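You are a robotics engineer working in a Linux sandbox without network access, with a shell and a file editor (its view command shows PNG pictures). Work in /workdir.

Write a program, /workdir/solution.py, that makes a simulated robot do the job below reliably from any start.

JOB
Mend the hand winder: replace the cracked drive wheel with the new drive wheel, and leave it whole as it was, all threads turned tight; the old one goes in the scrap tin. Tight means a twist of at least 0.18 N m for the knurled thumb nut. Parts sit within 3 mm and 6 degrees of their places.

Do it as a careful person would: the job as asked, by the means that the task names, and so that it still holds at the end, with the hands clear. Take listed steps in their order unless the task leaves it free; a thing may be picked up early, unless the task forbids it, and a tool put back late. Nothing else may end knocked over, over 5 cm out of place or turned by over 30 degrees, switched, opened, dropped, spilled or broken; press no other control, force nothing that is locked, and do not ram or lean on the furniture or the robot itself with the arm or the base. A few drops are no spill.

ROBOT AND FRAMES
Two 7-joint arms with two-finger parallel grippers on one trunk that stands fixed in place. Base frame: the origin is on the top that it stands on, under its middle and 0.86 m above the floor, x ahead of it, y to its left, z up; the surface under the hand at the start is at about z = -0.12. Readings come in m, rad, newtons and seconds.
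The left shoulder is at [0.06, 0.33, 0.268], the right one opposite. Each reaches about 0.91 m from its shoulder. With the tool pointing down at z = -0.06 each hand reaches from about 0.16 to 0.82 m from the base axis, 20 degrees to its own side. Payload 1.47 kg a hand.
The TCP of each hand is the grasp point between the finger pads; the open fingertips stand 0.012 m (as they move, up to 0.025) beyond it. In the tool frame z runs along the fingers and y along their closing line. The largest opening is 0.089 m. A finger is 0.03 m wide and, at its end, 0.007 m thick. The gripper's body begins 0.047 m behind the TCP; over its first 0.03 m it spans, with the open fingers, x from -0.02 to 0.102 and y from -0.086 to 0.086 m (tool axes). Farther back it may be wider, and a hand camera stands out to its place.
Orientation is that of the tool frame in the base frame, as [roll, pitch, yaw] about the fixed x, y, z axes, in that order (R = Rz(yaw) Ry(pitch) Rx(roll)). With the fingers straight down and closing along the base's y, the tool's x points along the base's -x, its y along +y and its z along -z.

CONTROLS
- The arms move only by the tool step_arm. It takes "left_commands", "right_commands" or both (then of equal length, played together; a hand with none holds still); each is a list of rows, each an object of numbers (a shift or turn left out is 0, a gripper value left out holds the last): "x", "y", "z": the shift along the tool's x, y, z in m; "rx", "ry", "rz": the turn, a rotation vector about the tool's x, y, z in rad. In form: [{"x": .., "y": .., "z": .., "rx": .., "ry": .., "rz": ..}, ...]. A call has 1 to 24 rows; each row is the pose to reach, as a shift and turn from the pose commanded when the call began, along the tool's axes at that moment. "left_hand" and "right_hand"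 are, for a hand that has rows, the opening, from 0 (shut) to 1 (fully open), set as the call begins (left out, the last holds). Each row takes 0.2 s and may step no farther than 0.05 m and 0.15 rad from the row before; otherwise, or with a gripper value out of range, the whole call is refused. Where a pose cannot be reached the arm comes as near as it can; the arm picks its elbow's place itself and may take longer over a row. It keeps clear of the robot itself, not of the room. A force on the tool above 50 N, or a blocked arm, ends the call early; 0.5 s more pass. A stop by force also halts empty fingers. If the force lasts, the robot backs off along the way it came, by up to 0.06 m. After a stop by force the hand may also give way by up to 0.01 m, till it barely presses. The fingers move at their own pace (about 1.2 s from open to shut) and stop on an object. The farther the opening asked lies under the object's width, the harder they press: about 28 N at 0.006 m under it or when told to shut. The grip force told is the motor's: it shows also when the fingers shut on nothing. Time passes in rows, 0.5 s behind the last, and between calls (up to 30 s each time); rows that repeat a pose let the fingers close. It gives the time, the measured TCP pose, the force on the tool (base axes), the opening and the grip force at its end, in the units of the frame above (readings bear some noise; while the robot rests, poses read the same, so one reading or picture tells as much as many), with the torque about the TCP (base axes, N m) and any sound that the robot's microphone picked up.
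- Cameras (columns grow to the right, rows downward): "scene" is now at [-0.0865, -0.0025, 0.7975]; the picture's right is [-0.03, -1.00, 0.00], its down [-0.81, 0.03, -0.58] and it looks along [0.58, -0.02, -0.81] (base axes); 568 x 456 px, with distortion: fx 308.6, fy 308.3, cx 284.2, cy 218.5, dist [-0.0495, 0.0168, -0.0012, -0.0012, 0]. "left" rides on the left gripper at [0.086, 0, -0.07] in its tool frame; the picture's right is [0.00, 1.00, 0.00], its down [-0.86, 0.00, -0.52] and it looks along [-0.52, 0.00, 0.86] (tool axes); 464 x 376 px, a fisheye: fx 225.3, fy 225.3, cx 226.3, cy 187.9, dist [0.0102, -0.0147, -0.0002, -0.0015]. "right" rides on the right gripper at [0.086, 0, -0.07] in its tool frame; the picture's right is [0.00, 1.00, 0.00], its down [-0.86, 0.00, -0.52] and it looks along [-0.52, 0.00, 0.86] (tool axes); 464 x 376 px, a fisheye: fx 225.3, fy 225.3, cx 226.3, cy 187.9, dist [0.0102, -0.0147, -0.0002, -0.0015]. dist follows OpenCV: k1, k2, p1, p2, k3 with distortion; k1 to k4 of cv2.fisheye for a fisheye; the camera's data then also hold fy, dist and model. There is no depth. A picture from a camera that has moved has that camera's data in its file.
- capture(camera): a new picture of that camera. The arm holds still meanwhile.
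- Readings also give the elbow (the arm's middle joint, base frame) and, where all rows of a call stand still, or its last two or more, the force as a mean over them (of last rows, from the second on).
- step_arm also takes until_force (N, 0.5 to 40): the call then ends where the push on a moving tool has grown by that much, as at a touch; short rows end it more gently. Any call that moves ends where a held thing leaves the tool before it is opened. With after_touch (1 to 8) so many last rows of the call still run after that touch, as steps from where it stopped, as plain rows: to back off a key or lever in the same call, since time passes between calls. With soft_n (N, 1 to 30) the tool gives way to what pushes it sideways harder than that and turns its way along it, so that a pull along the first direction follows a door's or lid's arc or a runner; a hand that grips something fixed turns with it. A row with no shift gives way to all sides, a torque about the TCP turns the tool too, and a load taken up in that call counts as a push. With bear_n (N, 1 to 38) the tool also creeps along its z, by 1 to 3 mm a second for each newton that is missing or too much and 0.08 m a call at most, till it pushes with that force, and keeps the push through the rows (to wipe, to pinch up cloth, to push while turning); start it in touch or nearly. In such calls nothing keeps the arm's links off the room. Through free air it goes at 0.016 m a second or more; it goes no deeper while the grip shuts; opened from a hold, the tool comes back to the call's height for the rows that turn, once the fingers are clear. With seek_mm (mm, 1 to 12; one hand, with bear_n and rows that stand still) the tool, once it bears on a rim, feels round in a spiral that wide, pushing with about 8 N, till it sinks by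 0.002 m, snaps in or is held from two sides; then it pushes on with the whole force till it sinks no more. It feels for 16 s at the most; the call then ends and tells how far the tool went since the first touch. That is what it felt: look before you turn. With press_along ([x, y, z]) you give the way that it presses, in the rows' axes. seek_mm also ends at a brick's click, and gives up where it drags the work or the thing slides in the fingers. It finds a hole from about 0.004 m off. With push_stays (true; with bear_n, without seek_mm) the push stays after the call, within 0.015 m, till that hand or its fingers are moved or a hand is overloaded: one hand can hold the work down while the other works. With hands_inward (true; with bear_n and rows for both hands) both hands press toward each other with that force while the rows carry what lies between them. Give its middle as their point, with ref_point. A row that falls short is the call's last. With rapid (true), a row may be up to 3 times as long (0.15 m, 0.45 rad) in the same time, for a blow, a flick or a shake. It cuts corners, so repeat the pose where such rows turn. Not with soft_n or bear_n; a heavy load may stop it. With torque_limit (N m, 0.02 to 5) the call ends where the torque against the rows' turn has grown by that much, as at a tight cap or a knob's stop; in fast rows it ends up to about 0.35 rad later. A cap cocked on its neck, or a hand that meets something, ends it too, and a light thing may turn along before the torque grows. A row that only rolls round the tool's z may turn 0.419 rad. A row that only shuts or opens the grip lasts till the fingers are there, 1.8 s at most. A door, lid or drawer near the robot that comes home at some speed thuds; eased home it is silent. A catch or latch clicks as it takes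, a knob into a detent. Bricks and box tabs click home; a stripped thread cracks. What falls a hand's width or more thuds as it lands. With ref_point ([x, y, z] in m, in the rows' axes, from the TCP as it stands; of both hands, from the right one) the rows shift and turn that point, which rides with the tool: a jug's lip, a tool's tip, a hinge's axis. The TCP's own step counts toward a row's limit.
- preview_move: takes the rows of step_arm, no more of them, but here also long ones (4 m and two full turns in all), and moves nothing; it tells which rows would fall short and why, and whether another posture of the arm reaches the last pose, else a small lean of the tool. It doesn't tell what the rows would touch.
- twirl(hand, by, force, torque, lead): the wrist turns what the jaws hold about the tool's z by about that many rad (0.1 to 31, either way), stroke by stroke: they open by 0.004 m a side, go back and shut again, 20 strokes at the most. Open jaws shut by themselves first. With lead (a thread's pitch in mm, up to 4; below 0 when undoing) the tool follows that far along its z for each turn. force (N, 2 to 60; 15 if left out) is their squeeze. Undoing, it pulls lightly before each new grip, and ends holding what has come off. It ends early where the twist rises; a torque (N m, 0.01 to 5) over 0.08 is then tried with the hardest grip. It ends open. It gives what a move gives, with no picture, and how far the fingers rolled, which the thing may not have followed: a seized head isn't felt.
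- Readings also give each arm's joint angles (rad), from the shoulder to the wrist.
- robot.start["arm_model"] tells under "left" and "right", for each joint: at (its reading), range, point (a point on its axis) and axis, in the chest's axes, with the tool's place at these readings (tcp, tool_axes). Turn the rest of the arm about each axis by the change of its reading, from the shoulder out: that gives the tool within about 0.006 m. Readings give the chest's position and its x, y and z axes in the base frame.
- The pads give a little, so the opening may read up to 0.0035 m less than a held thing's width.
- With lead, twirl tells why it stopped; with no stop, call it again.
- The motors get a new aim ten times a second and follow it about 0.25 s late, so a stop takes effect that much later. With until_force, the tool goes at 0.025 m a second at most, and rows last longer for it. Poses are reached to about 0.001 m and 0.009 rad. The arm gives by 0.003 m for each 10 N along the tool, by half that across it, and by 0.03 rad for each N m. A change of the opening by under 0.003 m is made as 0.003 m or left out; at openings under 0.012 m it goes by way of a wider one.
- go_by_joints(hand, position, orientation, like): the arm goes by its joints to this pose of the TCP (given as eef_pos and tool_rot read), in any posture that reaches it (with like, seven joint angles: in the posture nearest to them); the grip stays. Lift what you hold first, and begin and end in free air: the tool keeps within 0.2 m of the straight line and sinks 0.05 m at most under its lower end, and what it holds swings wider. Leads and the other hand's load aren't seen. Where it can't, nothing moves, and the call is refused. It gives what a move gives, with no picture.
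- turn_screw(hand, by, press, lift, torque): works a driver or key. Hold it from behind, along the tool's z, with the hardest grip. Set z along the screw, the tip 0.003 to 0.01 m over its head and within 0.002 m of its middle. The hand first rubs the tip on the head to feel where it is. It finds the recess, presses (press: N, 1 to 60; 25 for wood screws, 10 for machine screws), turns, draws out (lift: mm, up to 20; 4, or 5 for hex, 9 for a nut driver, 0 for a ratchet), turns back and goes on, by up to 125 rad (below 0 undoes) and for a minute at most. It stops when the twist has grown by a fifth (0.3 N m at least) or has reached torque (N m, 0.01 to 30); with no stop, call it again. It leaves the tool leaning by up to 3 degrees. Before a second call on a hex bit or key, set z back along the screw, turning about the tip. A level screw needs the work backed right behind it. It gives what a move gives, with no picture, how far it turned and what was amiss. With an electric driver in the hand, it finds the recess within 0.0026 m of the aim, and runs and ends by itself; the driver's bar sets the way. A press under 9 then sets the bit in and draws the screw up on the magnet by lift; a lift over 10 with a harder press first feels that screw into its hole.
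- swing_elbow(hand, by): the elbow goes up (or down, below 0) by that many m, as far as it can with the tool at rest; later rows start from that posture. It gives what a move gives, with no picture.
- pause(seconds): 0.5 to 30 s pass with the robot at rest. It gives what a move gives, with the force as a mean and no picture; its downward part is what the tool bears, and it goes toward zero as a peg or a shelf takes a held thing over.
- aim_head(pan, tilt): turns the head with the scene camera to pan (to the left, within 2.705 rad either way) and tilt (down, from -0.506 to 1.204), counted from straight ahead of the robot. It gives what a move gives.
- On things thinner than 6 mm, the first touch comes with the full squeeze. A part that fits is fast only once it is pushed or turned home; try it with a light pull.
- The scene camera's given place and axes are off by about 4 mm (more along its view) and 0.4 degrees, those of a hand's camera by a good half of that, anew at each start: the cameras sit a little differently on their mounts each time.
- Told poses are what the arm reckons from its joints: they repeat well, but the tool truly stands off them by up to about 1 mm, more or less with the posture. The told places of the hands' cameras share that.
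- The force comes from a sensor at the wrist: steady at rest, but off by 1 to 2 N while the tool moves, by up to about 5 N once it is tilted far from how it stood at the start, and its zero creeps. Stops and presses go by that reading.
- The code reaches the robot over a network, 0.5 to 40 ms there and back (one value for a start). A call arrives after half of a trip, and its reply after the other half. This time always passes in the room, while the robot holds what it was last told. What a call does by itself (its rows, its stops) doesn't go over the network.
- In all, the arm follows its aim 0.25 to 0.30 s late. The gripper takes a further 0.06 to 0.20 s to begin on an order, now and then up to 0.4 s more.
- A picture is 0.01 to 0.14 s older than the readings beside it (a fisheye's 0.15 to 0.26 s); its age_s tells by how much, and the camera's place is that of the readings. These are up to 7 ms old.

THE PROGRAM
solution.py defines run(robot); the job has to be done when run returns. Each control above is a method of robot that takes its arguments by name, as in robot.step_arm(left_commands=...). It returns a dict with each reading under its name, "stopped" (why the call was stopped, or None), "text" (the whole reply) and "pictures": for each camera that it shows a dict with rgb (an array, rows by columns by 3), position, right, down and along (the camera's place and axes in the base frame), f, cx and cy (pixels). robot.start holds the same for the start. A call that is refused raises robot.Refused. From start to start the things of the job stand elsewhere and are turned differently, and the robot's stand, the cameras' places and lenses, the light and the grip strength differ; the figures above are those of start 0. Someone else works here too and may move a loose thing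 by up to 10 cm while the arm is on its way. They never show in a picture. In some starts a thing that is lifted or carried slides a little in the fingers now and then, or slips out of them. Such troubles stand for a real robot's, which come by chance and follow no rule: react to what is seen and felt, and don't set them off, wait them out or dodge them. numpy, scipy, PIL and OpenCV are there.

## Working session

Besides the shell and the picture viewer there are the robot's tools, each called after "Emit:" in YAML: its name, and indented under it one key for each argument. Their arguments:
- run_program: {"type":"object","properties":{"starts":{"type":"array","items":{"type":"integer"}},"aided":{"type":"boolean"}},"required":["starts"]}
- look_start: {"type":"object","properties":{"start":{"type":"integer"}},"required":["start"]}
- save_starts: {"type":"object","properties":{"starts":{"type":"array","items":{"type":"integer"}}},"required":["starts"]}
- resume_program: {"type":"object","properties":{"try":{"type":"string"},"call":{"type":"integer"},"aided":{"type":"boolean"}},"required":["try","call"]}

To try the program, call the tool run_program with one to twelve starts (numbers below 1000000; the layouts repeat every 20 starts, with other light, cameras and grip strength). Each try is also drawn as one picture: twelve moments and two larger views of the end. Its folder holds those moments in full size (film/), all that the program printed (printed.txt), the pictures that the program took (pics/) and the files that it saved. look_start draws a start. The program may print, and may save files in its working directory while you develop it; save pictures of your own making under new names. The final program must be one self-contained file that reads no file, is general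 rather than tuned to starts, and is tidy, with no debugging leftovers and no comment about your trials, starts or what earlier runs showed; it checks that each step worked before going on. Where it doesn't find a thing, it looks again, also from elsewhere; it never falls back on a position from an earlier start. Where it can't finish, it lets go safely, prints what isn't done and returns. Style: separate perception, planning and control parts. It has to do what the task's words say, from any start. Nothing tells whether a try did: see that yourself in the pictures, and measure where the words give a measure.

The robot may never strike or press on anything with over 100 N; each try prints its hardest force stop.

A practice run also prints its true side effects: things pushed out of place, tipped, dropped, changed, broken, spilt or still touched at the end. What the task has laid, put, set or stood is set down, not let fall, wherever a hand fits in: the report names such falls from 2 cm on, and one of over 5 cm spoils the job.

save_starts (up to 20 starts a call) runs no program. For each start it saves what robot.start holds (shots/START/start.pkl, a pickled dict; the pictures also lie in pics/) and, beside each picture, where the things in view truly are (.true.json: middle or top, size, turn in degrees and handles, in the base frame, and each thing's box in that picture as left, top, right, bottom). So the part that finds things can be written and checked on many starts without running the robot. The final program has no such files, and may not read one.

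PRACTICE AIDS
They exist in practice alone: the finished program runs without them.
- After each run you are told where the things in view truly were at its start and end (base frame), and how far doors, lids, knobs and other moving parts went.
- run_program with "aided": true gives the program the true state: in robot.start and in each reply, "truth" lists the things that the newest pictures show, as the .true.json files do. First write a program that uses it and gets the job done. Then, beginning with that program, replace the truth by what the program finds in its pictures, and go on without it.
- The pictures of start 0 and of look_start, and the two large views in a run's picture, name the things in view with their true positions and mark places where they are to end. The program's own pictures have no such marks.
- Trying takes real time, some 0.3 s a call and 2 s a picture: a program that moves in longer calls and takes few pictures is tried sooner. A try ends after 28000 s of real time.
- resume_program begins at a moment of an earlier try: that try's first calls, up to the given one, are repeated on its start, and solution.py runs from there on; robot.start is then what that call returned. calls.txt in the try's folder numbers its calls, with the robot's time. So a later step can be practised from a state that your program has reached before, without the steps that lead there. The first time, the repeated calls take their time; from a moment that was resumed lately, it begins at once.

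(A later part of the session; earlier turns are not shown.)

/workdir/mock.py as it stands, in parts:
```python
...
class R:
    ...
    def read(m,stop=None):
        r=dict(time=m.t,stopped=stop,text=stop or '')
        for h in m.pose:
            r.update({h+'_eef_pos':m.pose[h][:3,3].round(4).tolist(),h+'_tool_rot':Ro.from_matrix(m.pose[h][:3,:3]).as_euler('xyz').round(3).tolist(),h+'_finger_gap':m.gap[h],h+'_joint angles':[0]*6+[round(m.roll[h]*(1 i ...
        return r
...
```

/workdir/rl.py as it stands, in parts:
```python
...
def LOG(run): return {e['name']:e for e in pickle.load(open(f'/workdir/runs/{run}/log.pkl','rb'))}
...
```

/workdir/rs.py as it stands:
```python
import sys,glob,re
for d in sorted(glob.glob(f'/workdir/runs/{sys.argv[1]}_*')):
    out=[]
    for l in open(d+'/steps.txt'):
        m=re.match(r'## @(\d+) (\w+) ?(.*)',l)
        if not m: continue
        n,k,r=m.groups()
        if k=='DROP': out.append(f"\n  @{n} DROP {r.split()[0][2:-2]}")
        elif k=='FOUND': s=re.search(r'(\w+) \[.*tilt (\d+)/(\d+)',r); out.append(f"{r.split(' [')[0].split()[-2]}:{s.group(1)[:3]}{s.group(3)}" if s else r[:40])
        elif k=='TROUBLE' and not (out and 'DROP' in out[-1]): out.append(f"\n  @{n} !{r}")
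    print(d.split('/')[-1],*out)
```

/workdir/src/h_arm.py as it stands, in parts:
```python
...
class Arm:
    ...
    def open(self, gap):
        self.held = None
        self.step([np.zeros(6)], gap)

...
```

```bash
cd /workdir && cat src/c_cam.py src/d_fit.py src/e_find.py
```

```text
# ======================================================================================
# Perception
# ======================================================================================

def ramp(value, low, high):
    return np.clip((value - low) / (high - low), 0, 1)


class View:
    """One picture, with its lens and the pose of the camera that took it."""

    def __init__(self, picture, tool=None, gap=None):
        self.rgb = picture["rgb"].astype(np.float32)
        self.focal = np.array([picture["f"], picture.get("fy", picture["f"])])
        self.middle = np.array([picture["cx"], picture["cy"]])
        self.dist = np.array(picture.get("dist", np.zeros(5)), float)
        self.fisheye = picture.get("model") == "fisheye"
        axes = np.column_stack([picture[k] for k in ("right", "down", "along")])
        self.told = frame(picture["position"], turn(rotvec(axes)))
        self.pose, self.tool, self.gap = self.told, tool, gap

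    def remount(self, mount):
        """Correct a hand camera's pose by its mount's error: a shift and turn in tool axes."""
        self.pose = nudged(self.told, mount, self.tool)
        return self

    @property
    def eye(self):
        return self.pose[:3, 3]

    def project(self, points):
        local = (np.asarray(points) - self.eye) @ self.pose[:3, :3]
        if self.fisheye:
            off_axis = np.maximum(np.linalg.norm(local[..., :2], axis=-1), 1e-9)
            angle = np.arctan2(off_axis, local[..., 2])
            bent = angle * np.polyval([*self.dist[3::-1], 1], angle ** 2)
            return local[..., :2] * (bent / off_axis)[..., None] * self.focal + self.middle
        x, y = (np.clip(local[..., k] / np.maximum(local[..., 2], 1e-6), -2, 2) for k in (0, 1))
        k1, k2, p1, p2, k3 = self.dist
        r2 = x * x + y * y
        scale = np.polyval([k3, k2, k1, 1], r2)
        return np.stack([x * scale + 2 * p1 * x * y + p2 * (r2 + 2 * x * x),
                         y * scale + 2 * p2 * x * y + p1 * (r2 + 2 * y * y)], -1) * self.focal + self.middle

    def rays(self, pixels):
        flat = (np.asarray(pixels, float).reshape(-1, 2) - self.middle) / self.focal
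        if self.fisheye:
            bent = np.maximum(np.linalg.norm(flat, axis=1), 1e-9)
            angle = bent
            for _ in range(4):
                angle = bent / np.polyval([*self.dist[3::-1], 1], angle ** 2)
            local = np.c_[flat * (np.sin(angle) / bent)[:, None], np.cos(angle)]
        else:
            flat = cv2.undistortPoints(flat[:, None], np.eye(3), self.dist)[:, 0]
            local = unit(np.c_[flat, np.ones(len(flat))])
        return local @ self.pose[:3, :3].T

    def on_level(self, pixels, z):
        rays = self.rays(pixels)
        return self.eye + rays * ((z - self.eye[2]) / np.minimum(rays[:, 2], -1e-3))[:, None]

    def shows(self, pixels):
        """Which pixels lie well inside the picture, and off the gripper's own body."""
        rows, columns = self.rgb.shape[:2]
        inside = np.all((pixels > 4) & (pixels < [columns - 5, rows - 5]), axis=-1)
        if self.fisheye:
            flat = (pixels - self.middle) / self.focal
            inside &= (np.linalg.norm(flat, axis=-1) < 0.98) & (flat[..., 1] < 0.53)
        return inside

    def fingers(self):
        """The hand's own fingers, as bodies that hide things from its camera."""
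        return [] if self.tool is None else [Body(finger_solids(self.gap), self.tool)]

    def sample(self, image, pixels):
        """The image's values at pixel places given in an array of any shape."""
        places = np.moveaxis(pixels[..., ::-1], -1, 0)
        planes = np.moveaxis(np.atleast_3d(image), -1, 0)
        return np.stack([ndimage.map_coordinates(p, places, order=1, mode="nearest") for p in planes], -1)

    @cached_property
    def likeness(self):
        """For each of the parts' colours, how like it each pixel is (0 to 1)."""
        red, green, blue = np.moveaxis(np.log(cv2.GaussianBlur(self.rgb, (0, 0), 0.7) + 8), -1, 0)
        warm, yellow = red - green, green - blue
        for within in (0.25, 0.15, 0.1):    # take the light's own cast from what is nearly grey
            plain = (np.hypot(warm, yellow) < within) & (green > 4.3) & (red < 5.53)
            if plain.sum() > 500:
                warm, yellow = warm - np.median(warm[plain]), yellow - np.median(yellow[plain])
        grey = ramp(np.hypot(warm, yellow), 0.38, 0.2)
        return {"blue": ramp(-warm - yellow, 0.15, 0.35) * ramp(yellow, -0.55, -0.35),
                "red": ramp(warm, 0.32, 0.55),
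                "brass": ramp(yellow - warm, 0.08, 0.28) * ramp(yellow, 0.15, 0.35),
                "brown": ramp(warm, 0.12, 0.3),
                "dark": grey * ramp(green - np.percentile(green, 70), -0.25, -0.6),
                "cream": grey * (0.5 + 0.5 * ramp(yellow, 0.02, 0.055)),
                "grey": grey}

    @cached_property
    def edges(self):
        """For each of eight directions, how clear an edge across it lies near each pixel."""
        smooth = np.sqrt(cv2.GaussianBlur(self.rgb, (0, 0), 0.8))
        down, right = np.gradient(smooth, axis=(0, 1))
        maps = []
        for angle in np.arange(8) * np.pi / 8:
            across = np.linalg.norm(np.cos(angle) * right + np.sin(angle) * down, axis=2)
            along = np.linalg.norm(np.cos(angle) * down - np.sin(angle) * right, axis=2)
            maps.append(cv2.GaussianBlur(ramp(across - along, 0.05, 0.5), (0, 0), 0.8))
        return np.array(maps)

    @cached_property
    def rough_edges(self):
        """The same for a coarse search, with each edge spread over a few pixels."""
        return ndimage.gaussian_filter(ndimage.maximum_filter(self.edges, (1, 3, 3)), (0, 1.5, 1.5))


@dataclass
class Body:
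    """Rigidly joined solids at a pose, which a fit may change by about `slack`."""
    solids: list
    pose: np.ndarray
    slack: tuple = None    # shifts along and turns about its own axes; None if it only hides
    support: float = 0.0   # share of its outline that the last fit found in the pictures

    @property
    def top(self):
        return max(apply(self.pose, [*s.at, z])[2] for s in self.solids for z in (s.bottom, s.top))

    def beside(self, points):
        """How far each point lies outside the body's footprint."""
        local = apply(inverse(self.pose), points)
        return np.min([solid.beside(local) for solid in self.solids], axis=0)

    def distance(self, points):
        local = apply(inverse(self.pose), points)
        return np.min([solid.distance(local) for solid in self.solids], axis=0)


def outline_seen(view, body, others, creases=False):
    """A body's unhidden outline: points and normals in its frame, and the solid of each."""
    eye = apply(inverse(body.pose), view.eye)
    contours = [solid.contour(eye, creases) for solid in body.solids]
    points, normals = (np.vstack(part) for part in zip(*contours))
    owner = np.repeat(np.arange(len(contours)), [len(c[0]) for c in contours])
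    sight = apply(body.pose, points + 0.0005 * normals) - view.eye
    distance = np.linalg.norm(sight, axis=1)
    seen = view.shows(view.project(view.eye + sight))
    for other in [body, *others, *view.fingers()]:
        eye, rays = apply(inverse(other.pose), view.eye), unit(sight) @ other.pose[:3, :3]
        for k, solid in enumerate(other.solids):
            own = (owner == k) & (other is body and not solid.holes)
            seen &= own | (solid.hit(eye, rays) > distance - 0.002)
    return points[seen], normals[seen], owner[seen]


def in_picture(view, pose, points, normals):
    """Outline points as pixels, with the direction across the outline in the picture."""
    pixels = view.project(apply(pose, points))
    return pixels, unit(view.project(apply(pose, points + 0.0002 * normals)) - pixels)


def nearest_edges(view, pixels, across, reach):
    """For each pixel the offset to the likeliest colour edge across it, and its clearness."""
    step = 0.5
    offsets = np.arange(-reach - 2, reach + 2.1, step)
    profile = view.sample(view.rgb, pixels[:, None] + offsets[:, None] * across[:, None])
    slope = np.linalg.norm(ndimage.gaussian_filter1d(profile, 1.2, axis=1, order=1), axis=2) / step
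    before, here, after = slope[:, :-2], slope[:, 1:-1], slope[:, 2:]
    peak = (here >= before) & (here > after) & (np.abs(offsets[1:-1]) <= reach)
    merit = peak * np.sqrt(here) * np.exp(-(offsets[1:-1] / reach) ** 2)
    best = np.arange(len(pixels)), merit.argmax(axis=1)
    between = 0.5 * (before - after)[best] / np.minimum((before - 2 * here + after)[best], -1e-6)
    clearness = peak[best] * np.clip((here[best] - 4) / 16, 0, 1)
    offset = offsets[1:-1][best[1]] + step * np.clip(between, -1, 1)
    # A bright side glows a little into a dark one.
    inner, outer = (view.sample(view.rgb, pixels + (offset + k)[:, None] * across).mean(axis=1)
                    for k in (-2, 2))
    return offset - 0.45 * (inner - outer) / (inner + outer + 20), clearness


def edge_offsets(view, body, others, reach):
    """Outline points in the base frame, how a shift of each shows, and where its edge lies."""
    points, normals, _ = outline_seen(view, body, others)
    pixels, across = in_picture(view, body.pose, points, normals)
    points = apply(body.pose, points)
    effect = np.stack([np.sum((view.project(points + 1e-5 * axis) - pixels) * across, axis=1) / 1e-5
                       for axis in np.eye(3)], axis=1)
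    return (points, effect, *nearest_edges(view, pixels, across, reach))


def effect_of_step(levers, effect, axes):
    """How points' edges move with a shift along and a turn about the axes of a pose."""
    return np.c_[effect @ axes[:3, :3], np.cross(levers, effect) @ axes[:3, :3]]


MOUNT_SLACK = np.array([0.003] * 3 + [0.004] * 3)


def fit(views, bodies, reaches=(5, 4, 3, 2, 2), mount=None):
    """Move the bodies till their outlines lie on the pictures' edges.

    With `mount` the error of the camera's mount is fitted too, in place.
    """
    free = [b for b in bodies if b.slack is not None]
    slack = np.maximum(np.concatenate([b.slack for b in free] + [MOUNT_SLACK]), 1e-7)
    change = np.concatenate([np.zeros(6 * len(free)), np.zeros(6) if mount is None else mount])
    for reach in reaches:
        rows, offsets, clearness, owner = [], [], [], []
        for view in views:
            for k, body in enumerate(free):
                points, effect, offset, clear = edge_offsets(
                    view, body, [b for b in bodies if b is not body], reach)
                row = np.zeros((len(points), len(slack)))
                row[:, 6 * k:6 * k + 6] = effect_of_step(points - body.pose[:3, 3], effect, body.pose)
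                if mount is not None:
                    row[:, -6:] = -effect_of_step(points - view.eye, effect, view.tool)
                for pile, more in zip((rows, offsets, clearness, owner),
                                      (row, offset, clear, np.full(len(points), k))):
                    pile.append(more)
        rows, offsets, clearness, owner = map(np.concatenate, (rows, offsets, clearness, owner))
        step = np.zeros(len(slack))
        for width in (reach, reach / 2, reach / 4):
            weight = 0.5 * clearness / (1 + ((offsets - rows @ step) / width) ** 2) ** 2
            step = np.linalg.solve((rows.T * weight) @ rows + np.diag(slack ** -2),
                                   (rows.T * weight) @ offsets - change / slack ** 2)
        change += step
        found = (clearness > 0.2) & (np.abs(offsets - rows @ step) < 1.0)
        for k, body in enumerate(free):
            body.pose = nudged(body.pose, step[6 * k:6 * k + 6], body.pose)
            body.support = found[owner == k].sum() / max(np.sum(owner == k), 15)
        if mount is not None:
            mount += step[-6:]
            for view in views:
                view.remount(mount)


def match(view, body, others, shifts=np.zeros((1, 3)), rough=False, creases=False):
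    """For each shift of the body, how well its edges and colours match (0 to 1)."""
    points, normals, owner = outline_seen(view, body, others, creases)
    if len(points) < 20:
        return np.zeros(len(shifts))
    some = np.linspace(0, len(points) - 1, min(len(points), 70)).astype(int)
    points, owner = points[some], owner[some]
    _, across = in_picture(view, body.pose, points, normals[some])
    pixels = view.project(apply(body.pose, points) + shifts[:, None])
    last = np.array(view.rgb.shape[1::-1]) - 1
    (columns, rows), (inner_columns, inner_rows) = (
        np.moveaxis(np.clip(np.rint(p), 0, last).astype(int), -1, 0)
        for p in (pixels, pixels - (2.5 if view.fisheye else 1.5) * across))
    direction = np.rint(np.arctan2(across[:, 1], across[:, 0]) * 8 / np.pi).astype(int) % 8
    colour = np.empty(rows.shape)
    for k in set(owner):
        on = owner == k
        colour[:, on] = view.likeness[body.solids[k].colour][inner_rows[:, on], inner_columns[:, on]]
    edge = (view.rough_edges if rough else view.edges)[direction, rows, columns]
    return np.mean(view.shows(pixels) * (0.15 + 0.85 * colour) * (0.2 + 0.8 * edge), axis=1)


def search(view, solids, guesses, radius, others=(), likely=None):
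    """The best match of the solids within `radius` of any guessed pose: (score, pose).

    `likely` weighs places, from 0 to 1.
    """
    best = 0.0, guesses[0]
    for guess in guesses:
        distance = np.linalg.norm(guess[:3, 3] - view.eye)
        cell = min(radius, 0.08 * distance)
        shifts = lattice(cell, 1.5 * distance / view.focal[0])
        for centre in lattice(radius - 0.01 * cell, 2 * cell):
            pose = shifted(guess, centre)
            weights = likely(pose[:3, 3] + shifts) if likely else 1.0
            if np.max(weights) > best[0]:
                scores = weights * match(view, Body(solids, pose), others, shifts)
                if scores.max() > best[0]:
                    best = scores.max(), shifted(pose, shifts[scores.argmax()])
    return best


def turned(pose, angles):
    """The pose turned in place about the vertical by each of the angles."""
    return [frame(pose[:3, 3], turn(UP * angle) @ pose[:3, :3]) for angle in angles]


def find_winder(view, solids):
    """The whole winder anywhere within the arms' reach, found by its blue base."""
    count, labels = cv2.connectedComponents((view.likeness["blue"] > 0.5).astype(np.uint8))
    sizes = np.bincount(labels.ravel())
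    found = []
    for label in [k for k in np.argsort(-sizes) if k > 0 and sizes[k] > 40][:12]:
        pixels = np.argwhere(labels == label)[:, ::-1]
        guesses = []
        for level in np.arange(-0.35, 0.25, 0.05):
            points = view.on_level(pixels, level + 0.01)
            way = np.linalg.svd(points - points.mean(axis=0), full_matrices=False)[2][0]
            if 0.12 < np.ptp(points @ way) < 0.28 and np.linalg.norm(points.mean(axis=0)) < 1.0:
                guess = upright(points.mean(axis=0) - 0.01 * UP, np.arctan2(way[1], way[0]))
                guesses += turned(guess, [k + side for k in (-0.12, 0, 0.12) for side in (0, np.pi)])
        if guesses:
            body = Body(solids, search(view, solids, guesses, 0.06)[1], (0.03, 0.03, 0.05, 0, 0, 0.2))
            fit([view], [body], (3, 3, 2, 2, 2))
            found.append((match(view, body, ())[0], body.pose))
    return max(found, key=lambda f: f[0], default=(0.0, None))


LOOKING = 0.15         # how high over the board the hand looks round
CELL = 0.004           # of the grid on which a fallen part is sought


def colour_hulls(views, colours, known, places):
    """For each colour, how well the views agree that something unknown of it fills each place."""
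    hulls = dict.fromkeys(colours, 0.0)
    for view in views:
        shape = view.rgb[::2, ::2].shape[:2]
        rays = view.rays(2 * np.indices(shape).reshape(2, -1).T[:, ::-1])
        pixels = view.project(places)
        at = tuple(np.clip(np.rint(pixels[..., 1 - k] / 2), 0, shape[k] - 1).astype(int) for k in (0, 1))
        depths = dict.fromkeys(view.likeness, np.full(len(rays), np.inf))
        for body in known + view.fingers():
            eye, turned_rays = apply(inverse(body.pose), view.eye), rays @ body.pose[:3, :3]
            for solid in body.solids:
                depths[solid.colour] = np.minimum(depths[solid.colour], solid.hit(eye, turned_rays))
        nearest = np.min(list(depths.values()), axis=0).reshape(shape)
        in_sight = view.shows(pixels) & (nearest[at] > np.linalg.norm(places - view.eye, axis=-1))
        for colour in colours:
            taken = ndimage.binary_dilation(np.isfinite(depths[colour]).reshape(shape))
            vote = np.where(in_sight & ~taken[at], view.likeness[colour][::2, ::2][at], 0.5)
            hulls[colour] = hulls[colour] + vote / len(views)
    return hulls


def lies(part):
    """Turns that cover the ways in which a part may lie."""
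    if part.solids is PLATE:
        return [turn(yaw * UP) @ turn([0, pitch, 0]) @ turn([roll, 0, 0]) for yaw in circle(72)[:36]
                for pitch in np.linspace(-0.6, 0.6, 7) for roll in circle(16)[:8] - np.pi / 2]
    return [turn(tilt * np.array([np.cos(way), np.sin(way), 0])) @ turn(spin * UP)
            for tilt in np.linspace(0, np.pi, 13) for way in circle(max(round(24 * np.sin(tilt)), 1))
            for spin in circle(12 if part.solids is CRANK else 1)]


def fallen_guesses(views, part, known, likely):
    """Poses below the views in which a part fills the hulls of its colours, best first."""
    shape = np.array([126, 126, 40])
    corner = views[0].tool[:3, 3] - [0.25, 0.25, LOOKING + 0.02]
    places = corner + CELL * np.moveaxis(np.indices(shape), 0, -1)
    hulls = {colour: hull * likely(places) for colour, hull in
             colour_hulls(views, {s.colour for s in part.solids}, known, places).items()}
    seeds = np.argsort(-ndimage.uniform_filter(hulls[part.trunk.colour], 3), axis=None)[:3000]
    probes = [(hulls[s.colour], points - part.middle, weight)
              for s in part.solids for points, weight in zip(s.probes(), (1, -0.3))]
    guesses = []
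    for axes in lies(part):
        fill = 0
        for hull, points, weight in probes:
            steps = np.rint(points @ axes.T / CELL).astype(int) @ [shape[1] * shape[2], shape[2], 1]
            fill += weight * hull.take(seeds + steps[:, None], mode="clip").mean(axis=0)
        middle = places.reshape(-1, 3)[seeds[fill.argmax()]]
        guesses.append((fill.max(), frame(middle - axes @ part.middle, axes)))
    return best_first(guesses)


def hunt(views, part, known, floor, likely):
    """A part that may lie in any way, from views all round: (score, pose).

    `floor` gives the height of the board or the table under points.
    """
    def resting(pose):
        """1 for a pose in which the part is borne up, less for one in which it would fall."""
        points = apply(pose, part.skin)
        gaps = np.min([points[:, 2] - floor(points), *(body.distance(points) for body in known)], axis=0)
        feet = points[gaps < max(gaps.min(), 0) + 0.003] - apply(pose, part.middle)
        overhang = max(np.min(feet[:, :2] @ [np.cos(a), np.sin(a)]) for a in circle(24))
        return 1 - 0.3 * ramp(abs(gaps.min()), 0.001, 0.005) - 0.1 * ramp(overhang, 0.002, 0.006)

    def levelled(pose):
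        middle = apply(pose, part.middle)
        return upright([*middle[:2], floor(middle)], yaw_of(pose))

    def placed(pose):
        shifts = np.vstack([lattice(0.006, 0.003) + z * UP for z in np.linspace(-0.01, 0.01, 5)])
        scores = sum(match(view, Body(part.solids, pose), known, shifts, True, True) for view in views)
        pose = shifted(pose, shifts[scores.argmax()])
        return scores.max() * resting(pose) ** 0.5, pose

    def fitted(pose):
        body = Body(part.solids, pose, (0.004, 0.004, 0.004, 0.15, 0.15, 0.15))
        fit(views, [body, *known], (8, 6, 4, 3, 2, 2))
        score = np.mean([match(view, body, known, creases=True) for view in views])
        return score * resting(body.pose), body.pose

    guesses = fallen_guesses(views, part, known, likely)[:200]
    guesses += [] if part.pose is None else [levelled(part.pose)]
    poses = best_first(map(fitted, best_first(map(placed, guesses))[:10]))[:3]
    poses.append(placed(levelled(poses[0]))[1])
    if part.solids is PLATE:    # its two large holes may have been taken for each other
        poses += [placed(pose @ frame((x, 0, 0)))[1] for pose in poses[::3] for x in (-2 * AXLE, 2 * AXLE)]
    return max(map(fitted, poses), key=lambda found: found[0])
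```

```bash
cd /workdir && cat src/f_bench.py src/dc.py; cat src/y_debug.py; cat rl.py; cat dv.py
```

```text
STANDING = (0.004, 0.004, 0, 0, 0, 0.08)      # slack of a thing that stands on a known level
PLAY = (0.0007, 0.0007, 0, 0, 0, 0.005)       # slack of a part on its seat
LEANING = (0.004, 0.004, 0.003, 0.2, 0.2, 0)  # slack of a wheel that hangs over an edge
GRIPPED = (0.002, 0.002, 0, 0, 0, 0.03)       # slack of a part that the fingers have just shut on
SLIDING = (0.003, 0.003, 0.004, 0.02, 0.02, 0.1)


class Bench:
    """What is known of the things on the bench, kept up to date from pictures."""

    def __init__(self):
        self.parts = winder_parts()
        self.winder = self.board = self.tin = None

    @property
    def level(self):
        return self.winder[2, 3]

    def parts_in(self, *states):
        return [p for p in self.parts.values() if p.state in states]

    def winder_solids(self):
        return BASE + [s for p in self.parts_in(State.SEATED) for s in p.on_seat()]

    def loose_bodies(self, but=None):
        bodies = [Body(p.solids, p.pose) for p in self.parts_in(State.LOOSE, State.FALLEN, State.SCRAPPED)
                  if p is not but]
        return bodies + ([] if self.tin is None or but is TIN else [Body(TIN, self.tin)])

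    def bodies(self, but=None):
        """All that is known to stand on the bench or to be held, but for one thing."""
        return [Body(BASE, self.winder), *self.loose_bodies(but),
                *[Body(p.solids, p.pose) for p in self.parts_in(State.SEATED) if p is not but]]

    def move_winder(self, pose):
        self.winder = pose
        for part in self.parts_in(State.SEATED):
            part.pose = pose @ part.seat

    def off_board(self, points):
        """How far each point lies outside the board's edge; below 0 inside it."""
        return np.max(np.abs(apply(inverse(self.board), points)[..., :2]) - BOARD_HALF, axis=-1)

    def floor(self, points):
        return self.level - BOARD_THICK * (self.off_board(points) > 0)

    def near_board(self, points):
        """How likely each place is for a part; the leaflet beside the board shows parts too."""
        return 1 - 0.5 * ramp(self.off_board(points), 0.025, 0.05)

    def spot_winder(self, view):
        """Find the winder roughly, from afar."""
        score, pose = find_winder(view, self.winder_solids())
        if score > 0.45:
            self.move_winder(pose)
        return score > 0.45

    def range_winder(self, view):
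        """Find the winder's place and height with a hand's camera."""
        solids = self.winder_solids()
        guesses = [guess for z in np.arange(-0.06, 0.061, 0.02)
                   for guess in turned(shifted(self.winder, z * UP), (-0.05, 0, 0.05))]
        body = Body(solids, search(view, solids, guesses, 0.05)[1], (0.01, 0.01, 0.02, 0, 0, 0.1))
        fit([view], [body])
        if body.support > 0.6:
            self.move_winder(body.pose)
        return body.support > 0.6

    def fit_winder(self, views, mount=None):
        """Update the winder, and maybe the error of the camera's mount, from views all round."""
        body = Body(self.winder_solids(), self.winder, STANDING)
        fit(views, [body, *self.loose_bodies()], (10, 8, 6, 5, 4, 3, 2, 2), mount)
        if body.support > 0.65:
            self.move_winder(body.pose)
        return body.support > 0.65

    def see_winder(self, view):
        """Update the winder and the parts on it; False if the picture doesn't show it."""
        solids, others = self.winder_solids(), self.loose_bodies()
        for angles, radius in (((-0.04, 0, 0.04), 0.008), (circle(60), 0.12)):
            score, pose = search(view, solids, turned(self.winder, angles), radius, others)
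            whole = Body(solids, pose, STANDING)
            fit([view], [whole, *others])
            if whole.support > 0.55 and score > 0.3:
                base = Body(BASE, whole.pose, PLAY)
                seated = [Body(p.solids, whole.pose @ p.seat, PLAY) for p in self.parts_in(State.SEATED)]
                fit([view], [base, *seated, *others], (2, 2))
                self.winder = base.pose
                for part, body in zip(self.parts_in(State.SEATED), seated):
                    part.pose = body.pose
                return True
        return False

    def height_over_seat(self, view, part):
        """How far a part stands above its seat; None if it isn't seen about there."""
        others, seat = self.bodies(part), self.winder @ part.seat
        guesses = [shifted(seat, z * UP) for z in np.arange(0, part.rim + 0.002, 0.002)]
        score, pose = search(view, part.solids, guesses, 0.001, others)
        body = Body(part.solids, pose, (0.0005, 0.0005, 0.003, 0, 0, 0.05))
        fit([view], [body, *others], (3, 2, 2))
        return body.pose[2, 3] - seat[2, 3] if body.support > 0.45 and score > 0.3 else None

    def vacant(self, others):
        """A test for places on or near the board that none of the other things takes up."""
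        def test(points):
            clear = np.min([body.beside(points) for body in others], axis=0) > 0.008
            return clear & (self.off_board(points) < 0.1)
        return test

    def see_layout(self, view):
        """Find the board, the tin and the new wheel in a head picture of the known winder."""
        solids = self.winder_solids()
        winder = Body(solids, search(view, solids, [self.winder], 0.03)[1], STANDING)
        fit([view], [winder], (2, 2, 2))
        view.pose = shifted(view.pose, self.winder[:3, 3] - winder.pose[:3, 3])
        board = Body(BOARD, search(view, BOARD, turned(self.winder, circle(120)[:60]), 0.07)[1],
                     (0.02, 0.02, 0, 0, 0, 0.05))
        fit([view], [board], (4, 3, 2, 2))
        if board.support < 0.45:
            return False
        self.board = board.pose
        if not self.spot_tin(view):
            return False
        self.spot_wheel(view, self.parts["new"])
        return True

    def spot_tin(self, view):
        others = self.bodies(TIN)
        score, pose = search(view, TIN_RIM, turned(self.board, circle(36)[:9]), 0.4, others,
                             lambda points: self.vacant(others)(points) & (self.off_board(points) < 0))
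        if score > 0.6:
            self.tin = pose
        return score > 0.6

    def see_tin(self, view):
        others = self.bodies(TIN)
        for angles, radius in (((-0.1, 0, 0.1), 0.015), (circle(48)[:12], 0.13)):
            score, pose = search(view, TIN_RIM, turned(self.tin, angles), radius, others,
                                 self.vacant([Body(BASE, self.winder)]))
            body = Body(TIN_RIM, pose, STANDING)
            fit([view], [body, *others])
            if score + body.support > 1.25:
                self.tin = body.pose
                return True
        return False

    def spot_wheel(self, view, wheel):
        """Find the new wheel roughly, anywhere about the board, in a picture from afar."""
        others = self.bodies(wheel)
        score, pose = search(view, wheel.solids, [self.board], 0.42, others,
                             lambda points: self.vacant(others)(points) * self.near_board(points))
        if score > 0.35:
            wheel.pose, wheel.state = pose, State.LOOSE

    def standing(self, pose):
        return upright([*pose[:2, 3], self.level], yaw_of(pose))

    def see_part(self, view, part):
        """Update a loose part's pose; False if the picture doesn't show it."""
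        others = self.bodies(part)
        angles = circle(60)[:30] - np.pi / 2 if part.solids is PLATE else [0]
        for guesses, radius in (([part.pose], 0.015), (turned(self.standing(part.pose), angles), 0.13)):
            score, pose = search(view, part.solids, guesses, radius, others, self.vacant(others))
            if part.solids is CRANK:
                score, pose = search(view, CRANK, turned(pose, circle(36)), 0.003, others)
            elif part.slim and self.off_board(pose[:3, 3]) > -0.008:
                score, pose = search(view, part.solids, self.edge_stances(pose), 0.02, others)
            body = Body(part.solids, pose, LEANING if lean_of(pose) > 0.1 else STANDING)
            fit([view], [body, *others])
            if score > 0.3 and body.support > 0.5:
                part.pose = body.pose
                return True
        return False

    def edge_stances(self, pose):
        """How a part may stand about the board's edge: on the board, leaning, or on the table."""
        place, off = pose[:3, 3], self.off_board(pose[:3, 3])
        outward = unit(np.array([self.off_board(place + 0.001 * axis) - off for axis in np.eye(3)]))
        stances = [(0, 0)] * int(off < 0.01) + [(BOARD_THICK, 0)] * int(off > 0.012)
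        stances += [(0.002, lean) for lean in (0.22, 0.33, 0.44) if off < 0.035]
        return [frame([*place[:2], self.level - drop], turn(np.cross(UP, outward) * lean))
                for drop, lean in stances]

    def see_round(self, views, held):
        """Check the things below views from all round, and hunt in them for lost parts."""
        for view in views:
            if self.fit_winder(views) or self.see_winder(view):
                break
        for view in views:
            if apart(self.tin, view.tool) > 0.25 or self.see_tin(view):
                break
        lost = self.parts_in(State.LOST)
        for part in self.parts_in(State.LOOSE, State.FALLEN):
            if part is not held and apart(part.pose, views[0].tool) < 0.2:
                body, others = Body(part.solids, part.pose), self.bodies(part)
                if np.mean([match(view, body, others, lattice(0.002, 0.001)) for view in views], 0).max() < 0.5:
                    part.state = State.LOST
                    lost.append(part)
        for part in lost:
            score, pose = hunt(views, part, self.bodies(part), self.floor, self.near_board)
            if score > 0.5:
                self.note_found(part, pose)

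    def note_found(self, part, pose):
        if part.solids is PLATE:    # it looks the same from both sides and from both ends
            flips = [frame(part.middle, axes) @ frame(-part.middle)
                     for axes in map(np.diag, ([1, 1, 1], [1, -1, -1], [-1, 1, -1], [-1, -1, 1]))]
            pose = max((pose @ flip for flip in flips), key=lambda p: p[2, 2] + p[:3, 0] @ part.pose[:3, 0])
        seat, points = self.winder @ part.seat, apply(pose, part.skin)
        room = min(body.beside(points).min() for body in self.bodies(part))
        part.pose, part.state = pose, State.FALLEN
        if part.solids is OLD_WHEEL and TIN[0].beside(apply(inverse(self.tin), points)).max() < 0.002:
            part.state = State.SCRAPPED
        elif lean_of(pose) < 0.2:
            if apart(pose, seat) < 0.003 and pose[2, 3] < seat[2, 3] + 0.0075:
                part.pose, part.state = seat, State.SEATED
            elif pose[2, 3] < self.level + 0.003 and room > 0.015 and self.off_board(points).max() < 0:
                part.pose, part.state = self.standing(pose), State.LOOSE

    def see_held(self, view, part, in_hand, slack):
        """A held part's pose in the tool's frame, starting from a guess; None if it isn't seen."""
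        body = Body(part.solids, view.tool @ in_hand, slack)
        fit([view], [body], (6, 5, 4, 3, 2, 2))
        return inverse(view.tool) @ body.pose if body.support > 0.4 else None

    def see_grip(self, view, part):
        """Note how a part that still stands at its known height sits between the fingers."""
        in_hand = self.see_held(view, part, part.in_hand, GRIPPED)
        part.in_hand = part.in_hand if in_hand is None else in_hand
        part.looks = self.see_held(view, part, part.in_hand, SLIDING)

    def see_slide(self, view, part):
        """Follow a held part that has slid in the fingers since the last picture of it."""
        if part.looks is not None:
            looks = self.see_held(view, part, part.looks, SLIDING)
            if looks is None:
                return False
            change = looks @ inverse(part.looks)
            if np.abs(apply(looks, part.corners) - apply(part.looks, part.corners)).max() > 0.0009:
                part.in_hand, part.looks = change @ part.in_hand, looks
        return True
import numpy as np, pickle
from scipy.spatial.transform import Rotation as Rot
def rz(a): return Rot.from_euler('z',a).as_matrix()
def ry(a): return Rot.from_euler('y',a).as_matrix()
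def wrap(a): return (a+np.pi)%(2*np.pi)-np.pi
FLIP=np.diag([1.,-1,-1])
def down(yaw,pitch=0): return rz(yaw)@FLIP@ry(pitch)
LOG=[]
class Arm:
    def __init__(s,robot,hand,st):
        s.r=robot;s.h=hand;s.st=st; s.sync()
        m=robot.start['arm_model'][hand]
        s.sh=np.array(m['point'][0])+robot.start['chest position']; s.sg=np.sign(m['axis'][6][2])
    def sync(s): s.cp=s.p;s.cR=s.R
    def upd(s,r): s.st.update(r); return s.st
    def g(s,k): return s.st[s.h+'_'+k]
    @property
    def p(s): return np.array(s.g('eef_pos'))
    @property
    def R(s): return Rot.from_euler('xyz',s.g('tool_rot')).as_matrix()
    @property
    def rho(s): return s.sg*s.g('joint angles')[6]
    def az(s,p): return np.arctan2(p[1]-s.sh[1],p[0]-s.sh[0])
    def play(s,poses,grip=None,**kw):
        for i in range(0,len(poses),24):
            ch=poses[i:i+24]
            rows=[dict(zip(['x','y','z','rx','ry','rz'],map(float,np.r_[s.cR.T@(p-s.cp),Rot.from_matrix(s.cR.T@R).as_rotvec()]))) for p,R in ch]
            a={s.h+'_commands':rows}
            if grip is not None: a[s.h+'_hand']=float(min(1,grip/0.0888))
            r=s.upd(s.r.step_arm(**a,**kw))
            s.cp,s.cR=ch[-1]
            if r['stopped']:
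                s.sync()
                if 'as was asked' not in r['stopped']: print('STOP',s.h,r['time'],r['stopped'])
                return r
        return r
    def line(s,p0,R0,p,R,step=0.04,turn=None):
        if turn is None: turn=0
        rv=Rot.from_matrix(R0.T@rz(-turn)@R).as_rotvec()
        n=max(1,int(np.ceil(max(np.linalg.norm(p-p0)/step,(np.linalg.norm(rv)+abs(turn))/0.14))))
        return [(p0+(p-p0)*k/n,rz(turn*k/n)@R0@Rot.from_rotvec(rv*k/n).as_matrix()) for k in range(1,n+1)]
    def go(s,p,R=None,step=0.04,hold=0,**kw):
        p=np.array(p,float); R=s.cR if R is None else R
        return s.play(s.line(s.cp,s.cR,p,R,step)+[(p,R)]*hold,**kw)
    def roll(s,a,hold=0,**kw):
        n=int(np.ceil(abs(a)/0.41))
        po=[(s.cp,s.cR@rz(a*k/n)) for k in range(1,n+1)]
        return s.play(po+po[-1:]*hold,**kw)
    def travel(s,p,R,z,**kw):
        p=np.array(p,float)
        if s.cp[2]<z-0.002: s.go([*s.cp[:2],z])
        yaw=np.arctan2(R[1,0],R[0,0]); y0=np.arctan2(s.cR[1,0],s.cR[0,0])
        rho=wrap(yaw-s.az(p)); want=rho-s.rho+wrap(s.az(p)-s.az(s.cp)); turn=want+wrap(yaw-y0-want)
        if abs(rho-s.rho)>0.7 and abs(turn)>0.7 and s.cR[2,2]<-0.99:
            s.roll(-(rho-s.rho))
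            y1=np.arctan2(s.cR[1,0],s.cR[0,0]); turn=wrap(yaw-y1)
        top=np.array([*p[:2],max(z,p[2])])
        return s.play(s.line(s.cp,s.cR,top,R,turn=turn)+s.line(top,R,p,R)+[(p,R)],**kw)
    def grip(s,gap): return s.play([(s.cp,s.cR)],grip=gap)
    def cap(s,name,cam=None):
        r=s.upd(s.r.capture(camera=cam or s.h)); c=cam or s.h
        LOG.append(dict(name=name,cam=c,pic=r['pictures'][c],p=s.p,R=s.R,gap=s.g('finger_gap'),truth=r.get('truth'),time=r['time'],cp=s.cp))
        for t in r.get('truth',[]):
            if 'centre' in t and 'size' in t: s.st.setdefault('T',{})[t['name']]=t
        return r
def run(robot):
    try: main(robot)
    finally: pickle.dump(LOG,open('log.pkl','wb'))
def main(robot):
    st=dict(robot.start); st['T']={t['name']:t for t in st['truth'] if 'centre' in t and 'size' in t}; T=st['T']
    L=Arm(robot,'left',st);Rr=Arm(robot,'right',st)
    W=np.array(T['winder base']['centre']); z0=T['winder base']['foot_top_z'][0]; sg=np.sign(W[1])
    U=np.array([0,sg,0.]); V=np.array([-sg,0,0.]); O=np.array([*W[:2],z0]); Z=np.array([0,0,1.])
    A,B=(L,Rr) if sg>0 else (Rr,L)
    def rest(a,first=False):
        s=1 if a.h=='left' else -1
        a.travel([0.36,s*0.48,z0+0.36],down(-s*np.pi/2),z0+0.36 if first else z0+0.3)
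    rest(L,True);rest(Rr,True)
    A.cap('scene0','scene')
    d=O-[-0.087,0,0.8]; robot.aim_head(pan=float(np.arctan2(d[1],d[0])),tilt=float(min(1.2,np.arctan2(-d[2],np.hypot(d[0],d[1])))))
    A.cap('scene1','scene')
    yaw=np.arctan2(-U[1],-U[0]); R=down(yaw)
    def calib(a,tag):
        a.travel(O+Z*0.22,R,z0+0.3); a.cap(tag+'_hi')
        a.go(O+Z*0.145,hold=1); a.cap(tag+'_0')
        r0=a.rho; done=0
        for k,rho in enumerate([-2.4,-0.8,0.8,2.4]):
            a.roll(-(rho-a.rho),hold=1); a.cap(f'{tag}_r{k}')
        a.roll(-(r0-a.rho)); a.go(O+Z*0.145,R)
    calib(A,'calA')
    core=O-U*0.0285
    A.go(core+Z*0.16,grip=0.0,hold=5); A.cap('shut'); A.go(core+Z*0.145); r=A.go(core+Z*0.13,step=0.001,until_force=2); print('touch core',A.p-O,A.g('contact_force'))
    def fine(a,p,tag):
        for k in range(3):
            e=a.p-p; print('   fine',tag,k,np.round(e*1e3,1))
            if k<2: a.go(a.cp-e*(1.0 if tag[0]=='c' else 0.6))
    def pick(a,name,p,R,h,w,tag):
        a.travel(p+Z*(h+0.06),R,z0+0.15,grip=w+0.02); a.cap(tag+'_look')
        t=T[name]; q=np.array([*t['centre'][:2],p[2]])
        if np.linalg.norm(q-p)>0.004: print('MOVED',name,q-p,t['tilt']); p=q; a.go(p+Z*(h+0.06),hold=1); a.cap(tag+'_look2')
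        a.go(p+Z*h,hold=1); fine(a,p+Z*h,tag); a.cap(tag+'_at'); a.grip(0); a.cap(tag+'_grip')
        print('gripped',tag,a.g('finger_gap'),a.g('grip_force'),a.g('contact_force')); rel(a,name)
        a.go(a.cp+Z*0.03,step=0.01); a.go([*a.cp[:2],z0+0.15]); a.cap(tag+'_up'); rel(a,name)
    def rel(a,name):
        t=T[name]; print('    rel',name,np.round(a.R.T@(np.array(t['centre'])-a.p)*1e3,1),t['yaw'],t['tilt'],a.g('finger_gap'),st['time'])
    def put(a,name,p,R,h,w,tag):
        a.travel(p+Z*(h+0.012),R,z0+0.15); a.cap(tag+'_over'); rel(a,name)
        a.go(p+Z*(h-0.006),step=0.003,until_force=3); print('put',tag,np.round(a.p-p-Z*h,4)); a.grip(w+0.02); a.go([*a.cp[:2],z0+0.15],hold=1); a.cap(tag+'_left')
    s1=O+U*0.25+V*0.03; s2=O+U*0.17+V*0.03
    A.go(core+Z*0.16,grip=0.05)
    pick(A,'winding core',core+Z*0.05,R,0.048,0.029,'core'); put(A,'winding core',s1,R,0.048,0.029,'core')
    pick(A,'hand crank',O+U*0.0285+Z*0.05,R,0.024,0.054,'krank'); put(A,'hand crank',s2,R,0.024,0.054,'krank')
    for k,s in enumerate([1,-1]):
        A.travel(O+U*0.09*s+Z*0.12,R,z0+0.12,grip=0.04); A.cap(f'nut{k}_look'); A.go(O+U*0.09*s+Z*0.077,hold=1); A.cap(f'nut{k}_at')
    A.go(A.cp+Z*0.06)
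    pick(A,'hand crank',s2,R,0.024,0.054,'krank2'); put(A,'hand crank',s2+V*0.02,R,0.024,0.054,'krank2')
    pick(A,'winding core',s1,R,0.048,0.029,'core2'); put(A,'winding core',s1+V*0.02,R,0.048,0.029,'core2')
    A.go(A.cp+Z*0.05,grip=0.09); rest(A)
    calib(B,'calB')
    tin=np.array([*T['scrap tin']['centre'][:2],z0])
    B.travel(tin+Z*0.15,R,z0+0.15); B.cap('tin')
    w=np.array([*T['drive wheel']['centre'][:2],z0]); dist=np.linalg.norm((w-B.sh)[:2]); print('wheel dist',dist)
    Rw=down(B.az(w),0.25) if dist>0.66 else down(B.az(w))
    print('tool z',Rw[:,2])
    pick(B,'drive wheel',w,Rw,0.050,0.03,'wheel'); put(B,'drive wheel',O-U*0.19+V*0.03,Rw,0.050,0.03,'wheel')
    rest(B); A.cap('scene2','scene')


# ---- dev only
import pickle as _pk, time as _time, traceback as _tb
_LOG = []; _F = open('steps.txt', 'w'); _S = {'n': 0, 't': 0, 'truth': {}}
def _p(*a):
    if a[0] in ('DROP', 'end'): print(f"[{_S['n']}]", *a[:2])
    print('##', f"@{_S['n']}", *a, file=_F, flush=True)
def _mm(v): return np.round(np.asarray(v) * 1e3, 1).tolist()
class _Proxy:
    def __init__(s, r): s._r = r; s.start = r.start; s.Refused = r.Refused
    def __getattr__(s, name):
        f = getattr(s._r, name)
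        def g(**kw):
            r = f(**kw); _S['n'] += 1; _S['t'] = r.get('time', _S['t'])
            h = 'left' if 'left_commands' in kw else 'right' if 'right_commands' in kw else kw.get('hand', _S.get('h', 'left')); _S['h'] = h
            if name == 'capture':
                new = {}
                for t in r.get('truth', []):
                    if 'centre' in t and 'size' in t: new.setdefault(t['name'], []).append(t)
                _S['truth'].update(new)
                c = kw['camera']; R = _S.get('last', {})
                e = dict(name=f"{_S['n']}", cam=c, pic=r['pictures'][c], truth=r.get('truth'), time=_S['t'], where=[x.name for x in _tb.extract_stack()[-5:-1]])
                if c != 'scene': e.update(p=np.array(R[c + '_eef_pos']), R=Rotation.from_euler('xyz', R[c + '_tool_rot']).as_matrix(), gap=R[c + '_finger_gap'])
                j = _S.get('job')
                if j:
                    b = j.bench; e['bench'] = dict(winder=b.winder, board=b.board, tin=b.tin, parts={k: {a: getattr(p, a) for a in ('seat', 'pose', 'in_hand', 'looks')} | {'state': p.state.name} for k, p in b.parts.items()}, mount={a.side: a.mount for a in j.arms}, held=[k for k, p in b.parts.items() if j.arm and p is j.arm.held])
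                _LOG.append(e); print(_S['n'], 'capture', c, e['where'], file=_F)
                return r
            _S['last'] = r
            rows = kw.get(h + '_commands', [])
            ex = ' | '.join(l for l in r['text'].split('\n') if not l.startswith(('time', 'left_', 'right_', 'chest', 'head pan', 'left joints allow', 'right joints allow', 'stops so far')))
            o = {k: (round(v, 3) if isinstance(v, float) else v) for k, v in kw.items() if 'commands' not in k}
            print(_S['n'], f"{r['time']:.1f}", name, h[0], len(rows), [round(v, 4) for v in rows[-1].values()] if rows else '', o, '->', r[h + '_eef_pos'], r[h + '_tool_rot'], 'q7', r[h + '_joint angles'][6], 'el', r[h + '_elbow'], 'F', r[h + '_contact_force'], 'T', r[h + '_wrist_torque'], 'gap', r[h + '_finger_gap'], ex.replace('the force on the tool changed by as much as was asked', 'TOUCH').replace("the commanded pose now lies on the row's line", ''), file=_F, flush=True)
            if ex and ('asked' not in ex or 'heard' in ex) and name == 'step_arm' and 'pop' not in ex: _p('TEXT', ex[:60])
            return r
        return g
_TN = {'winding core': ('winding core', 0.031), 'hand crank': ('hand crank', 0.019), 'bridge plate': ('bridge plate', 0.004), 'cracked drive wheel': ('cracked drive wheel', 0.026), 'new drive wheel': ('drive wheel', 0.026)}
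def _err(part, pose):
    n, h = _TN.get(part.name, ('knurled thumb nut', 0.008)); ts = _S['truth'].get(n)
    if not ts or pose is None: return ''
    c = apply(pose, [0, 0, h]); t = min(ts, key=lambda t: np.linalg.norm(c - t['centre']))
    return f"err {_mm(c - t['centre'])} yaw {np.degrees(yaw_of(pose)):.1f}/{t['yaw']} tilt {np.degrees(lean_of(pose)):.0f}/{t['tilt']}"
def _hook(cls, name, after):
    f = getattr(cls, name)
    def g(s, *a, **k):
        t = _time.process_time(); r = f(s, *a, **k); x = after(s, r, *a)
        if x is not None: print('##', name, x, f'cpu {_time.process_time() - t:.1f}', file=_F, flush=True)
        return r
    setattr(cls, name, g)
def _werr(b):
    t = _S['truth'].get('winder base')
    return f"{_mm(b.winder[:3, 3])} {np.degrees(yaw_of(b.winder)):.2f} " + (f"err {_mm(b.winder[:2, 3] - t[0]['centre'][:2])} {t[0]['yaw']}" if t else '')
_hook(Bench, 'see_winder', lambda b, r, v: (r, _werr(b)))
_hook(Bench, 'range_winder', lambda b, r, v: (r, _werr(b)))
_hook(Bench, 'fit_winder', lambda b, r, v, m=None: (r, None if m is None else _mm(m), _werr(b)))
_hook(Bench, 'note_found', lambda b, r, p, pose: _p('FOUND', p.name, p.state.name, _mm(apply(inverse(b.winder), pose[:3, 3])), _err(p, pose)))
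_hunt = hunt
def hunt(views, part, *a):
    r = _hunt(views, part, *a)
    print('## hunt', part.name, round(float(r[0]), 2), _mm(r[1][:3, 3]), _err(part, r[1]), file=_F, flush=True)
    return r
_hook(Bench, 'see_layout', lambda b, r, v: (r, [None if x is None else _mm(x[:2, 3]) for x in (b.board, b.tin, b.parts['new'].pose)]))
_hook(Bench, 'see_tin', lambda b, r, v: (r, _mm(b.tin[:2, 3])))
_hook(Bench, 'see_part', lambda b, r, v, p: (r, p.name, _mm(p.pose[:3, 3]), _err(p, p.pose)))
_hook(Bench, 'height_over_seat', lambda b, r, v, p: (p.name, None if r is None else _mm(r)))
_hook(Bench, 'see_held', lambda b, r, v, p, g, sl: (p.name, None if r is None else (_mm((r - g)[:3, 3]), _mm(rotvec(r[:3, :3] @ g[:3, :3].T))), _err(p, None if r is None else v.tool @ r)))
_hook(Bench, 'see_slide', lambda b, r, v, p: (r, p.name, _err(p, v.tool @ p.in_hand)))
_init = Job.__init__
def _i(s, r): _init(s, r); _S['job'] = s
Job.__init__ = _i
for _n in ('take_off', 'scrap', 'put_on', 'insert', 'recover', 'rescue', 'put_aside', 'push'):
    def _w(f, n):
        def g(s, *a):
            x = (n, a[0].name if a else '')
            _p(*x) if n in ('recover', 'rescue') else print('##', *x, file=_F)
            return f(s, *a)
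        return g
    setattr(Job, _n, _w(getattr(Job, _n), _n))
_tinit = Trouble.__init__
class _Halt(BaseException): pass
def _ti(s, m):
    _tinit(s, m); _p('TROUBLE', m[:80]); j = _S.get('job')
    if j and j.arm and not _S.get('busy'):
        _S['busy'] = True
        j.robot.capture(camera='scene'); j.robot.capture(camera=j.arm.side)
        _S['busy'] = False
Trouble.__init__ = _ti
_run = run
def run(robot):
    try: _run(_Proxy(robot))
    except _Halt: pass
    finally:
        _p('end'); _pk.dump(_LOG, open('log.pkl', 'wb')); _F.close()
# helpers to replay logged pictures with the current source
import pickle,glob,time,numpy as np,cv2
for f in sorted(glob.glob('/workdir/src/[a-x]_*.py')): exec(open(f).read())
def LOG(run): return {e['name']:e for e in pickle.load(open(f'/workdir/runs/{run}/log.pkl','rb'))}
def state(e):
    b=Bench(); s=e['bench']; b.winder,b.board,b.tin=s['winder'],s['board'],s['tin']
    for k,p in b.parts.items():
        for a,v in s['parts'][k].items():
            if a=='seated': p.state=State.SEATED if v else State.LOST if s['parts'][k]['pose'] is None else State.LOOSE
            elif a=='state': p.state=State[v]
            else: setattr(p,a,v)
    return b
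def view(e,mount=True):
    if e['cam']=='scene': return View(e['pic'])
    v=View(e['pic'],frame(e['p'],e['R']),e['gap']); m=e['bench']['mount'][e['cam']]
    return v.remount(m) if mount and m is not None else v
def paint(v,bodies,k=2,crop=None):
    im=cv2.resize(v.rgb.astype(np.uint8),None,fx=k,fy=k,interpolation=cv2.INTER_CUBIC)
    for i,b in enumerate(bodies):
        p,n,o=outline_seen(v,b,[x for x in bodies if x is not b])
        for x,y in v.project(apply(b.pose,p)): cv2.circle(im,(int((x+.5)*k),int((y+.5)*k)),1,[(0,255,0),(255,0,255),(0,255,255),(255,255,0)][i%4],-1)
    if crop: x,y,w=crop; im=im[y*k:(y+w*3//4)*k,x*k:(x+w)*k]
    return im
def save(ims,c=2,w=700):
    ims=[cv2.resize(i,(w,w*3//4),interpolation=cv2.INTER_AREA) for i in ims]
    while len(ims)%c: ims.append(np.zeros_like(ims[0]))
    cv2.imwrite('/workdir/v/a.png',np.vstack([np.hstack(ims[i:i+c]) for i in range(0,len(ims),c)])[...,::-1])
def mm(v): return np.round(np.asarray(v)*1e3,1).tolist()
def truth(e,name): return [t for t in e['truth'] or [] if t['name']==name and 'size' in t and 'centre' in t]
# dv.py run key ... : the 4 views after a drop
import sys
exec(open('rl.py').read())
N={'core':'winding core','crank':'hand crank','plate':'bridge plate','old':'cracked drive wheel','new':'drive wheel','nut_a':'knurled thumb nut','nut_b':'knurled thumb nut'}
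def drops(run):
    out={}
    for e in LOG(run).values():
        if 'drop' in e: out.setdefault(e['drop'][0],[]).append(e)
    return out
if __name__=='__main__':
    ims=[]
    for a in sys.argv[1:]:
        s,k=a.split(':'); es=drops(f'018_start{s}')[k]
        for e in es:
            ims.append(e['pic']['rgb']); print(a,e['time'],[(t['centre'],t['yaw'],t['tilt']) for t in truth(e,N[k])])
    save(ims,4,464)
```

```bash
cd /workdir && python rs.py 021 2>/dev/null | grep -A12 "start21" | head -40; cat pv.py; python - <<'E'
exec(open('rl.py').read())
L=LOG('021_start21')
print([ (k,e['cam'],e['where'][-2:]) for k,e in L.items() if int(k)>260][:30])
E
```

```text
021_start21 
  @50 DROP core core:FAL0 core:LOO0 
  @116 DROP crank crank:LOO0 
  @263 DROP plate plate:FAL27 
  @286 !no hand can take the bridge plate as it lies 
  @304 !no hand can take the bridge plate as it lies 
  @322 !no hand can take the bridge plate as it lies 
  @340 !no hand can take the bridge plate as it lies 
  @358 !no hand can take the bridge plate as it lies 
  @376 !no hand can take the bridge plate as it lies 
  @394 !no hand can take the bridge plate as it lies
021_start22 
  @73 DROP crank crank:FAL149 crank:LOO0 
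# pv.py RUN name[:x0,y0,w] ... -> v/a.png
import pickle,sys,numpy as np,cv2
L={e['name']:e for e in pickle.load(open(f'runs/{sys.argv[1]}/log.pkl','rb'))}
ims=[]
for a in sys.argv[2:]:
    n,*c=a.split(':'); im=L[n]['pic']['rgb']
    if c:
        x,y,w=map(int,c[0].split(',')); im=im[y:y+w*3//4,x:x+w]
    im=cv2.resize(im,(600,450),interpolation=cv2.INTER_CUBIC).copy(); cv2.putText(im,n,(5,20),0,0.7,(255,255,0),2); ims.append(im)
c=3 if len(ims)>4 else 2 if len(ims)>1 else 1
while len(ims)%c: ims.append(np.zeros_like(ims[0]))
cv2.imwrite('v/a.png',np.vstack([np.hstack(ims[i:i+c]) for i in range(0,len(ims),c)])[...,::-1])
[('266', 'scene', ['step', '_ti']), ('267', 'right', ['step', '_ti']), ('276', 'right', ['look_round', 'look']), ('279', 'right', ['look_round', 'look']), ('282', 'right', ['look_round', 'look']), ('285', 'right', ['look_round', 'look']), ('287', 'scene', ['rescue', '_ti']), ('288', 'right', ['rescue', '_ti']), ('294', 'right', ['look_round', 'look']), ('297', 'right', ['look_round', 'look']), ('300', 'right', ['look_round', 'look']), ('303', 'right', ['look_round', 'look']), ('305', 'scene', ['rescue', '_ti']), ('306', 'right', ['rescue', '_ti']), ('312', 'right', ['look_round', 'look']), ('315', 'right', ['look_round', 'look']), ('318', 'right', ['look_round', 'look']), ('321', 'right', ['look_round', 'look']), ('323', 'scene', ['rescue', '_ti']), ('324', 'right', ['rescue', '_ti']), ('330', 'right', ['look_round', 'look']), ('333', 'right', ['look_round', 'look']), ('336', 'right', ['look_round', 'look']), ('339', 'right', ['look_round', 'look']), ('341', 'scene', ['rescue', '_ti']), ('342', 'right', ['rescue', '_ti']), ('348', 'right', ['look_round', 'look']), ('351', 'right', ['look_round', 'look']), ('354', 'right', ['look_round', 'look']), ('357',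 'right', ['look_round', 'look'])]
```

```bash
cd /workdir && python pv.py 021_start21 276 279 282 285
```

```text
(no output)
```

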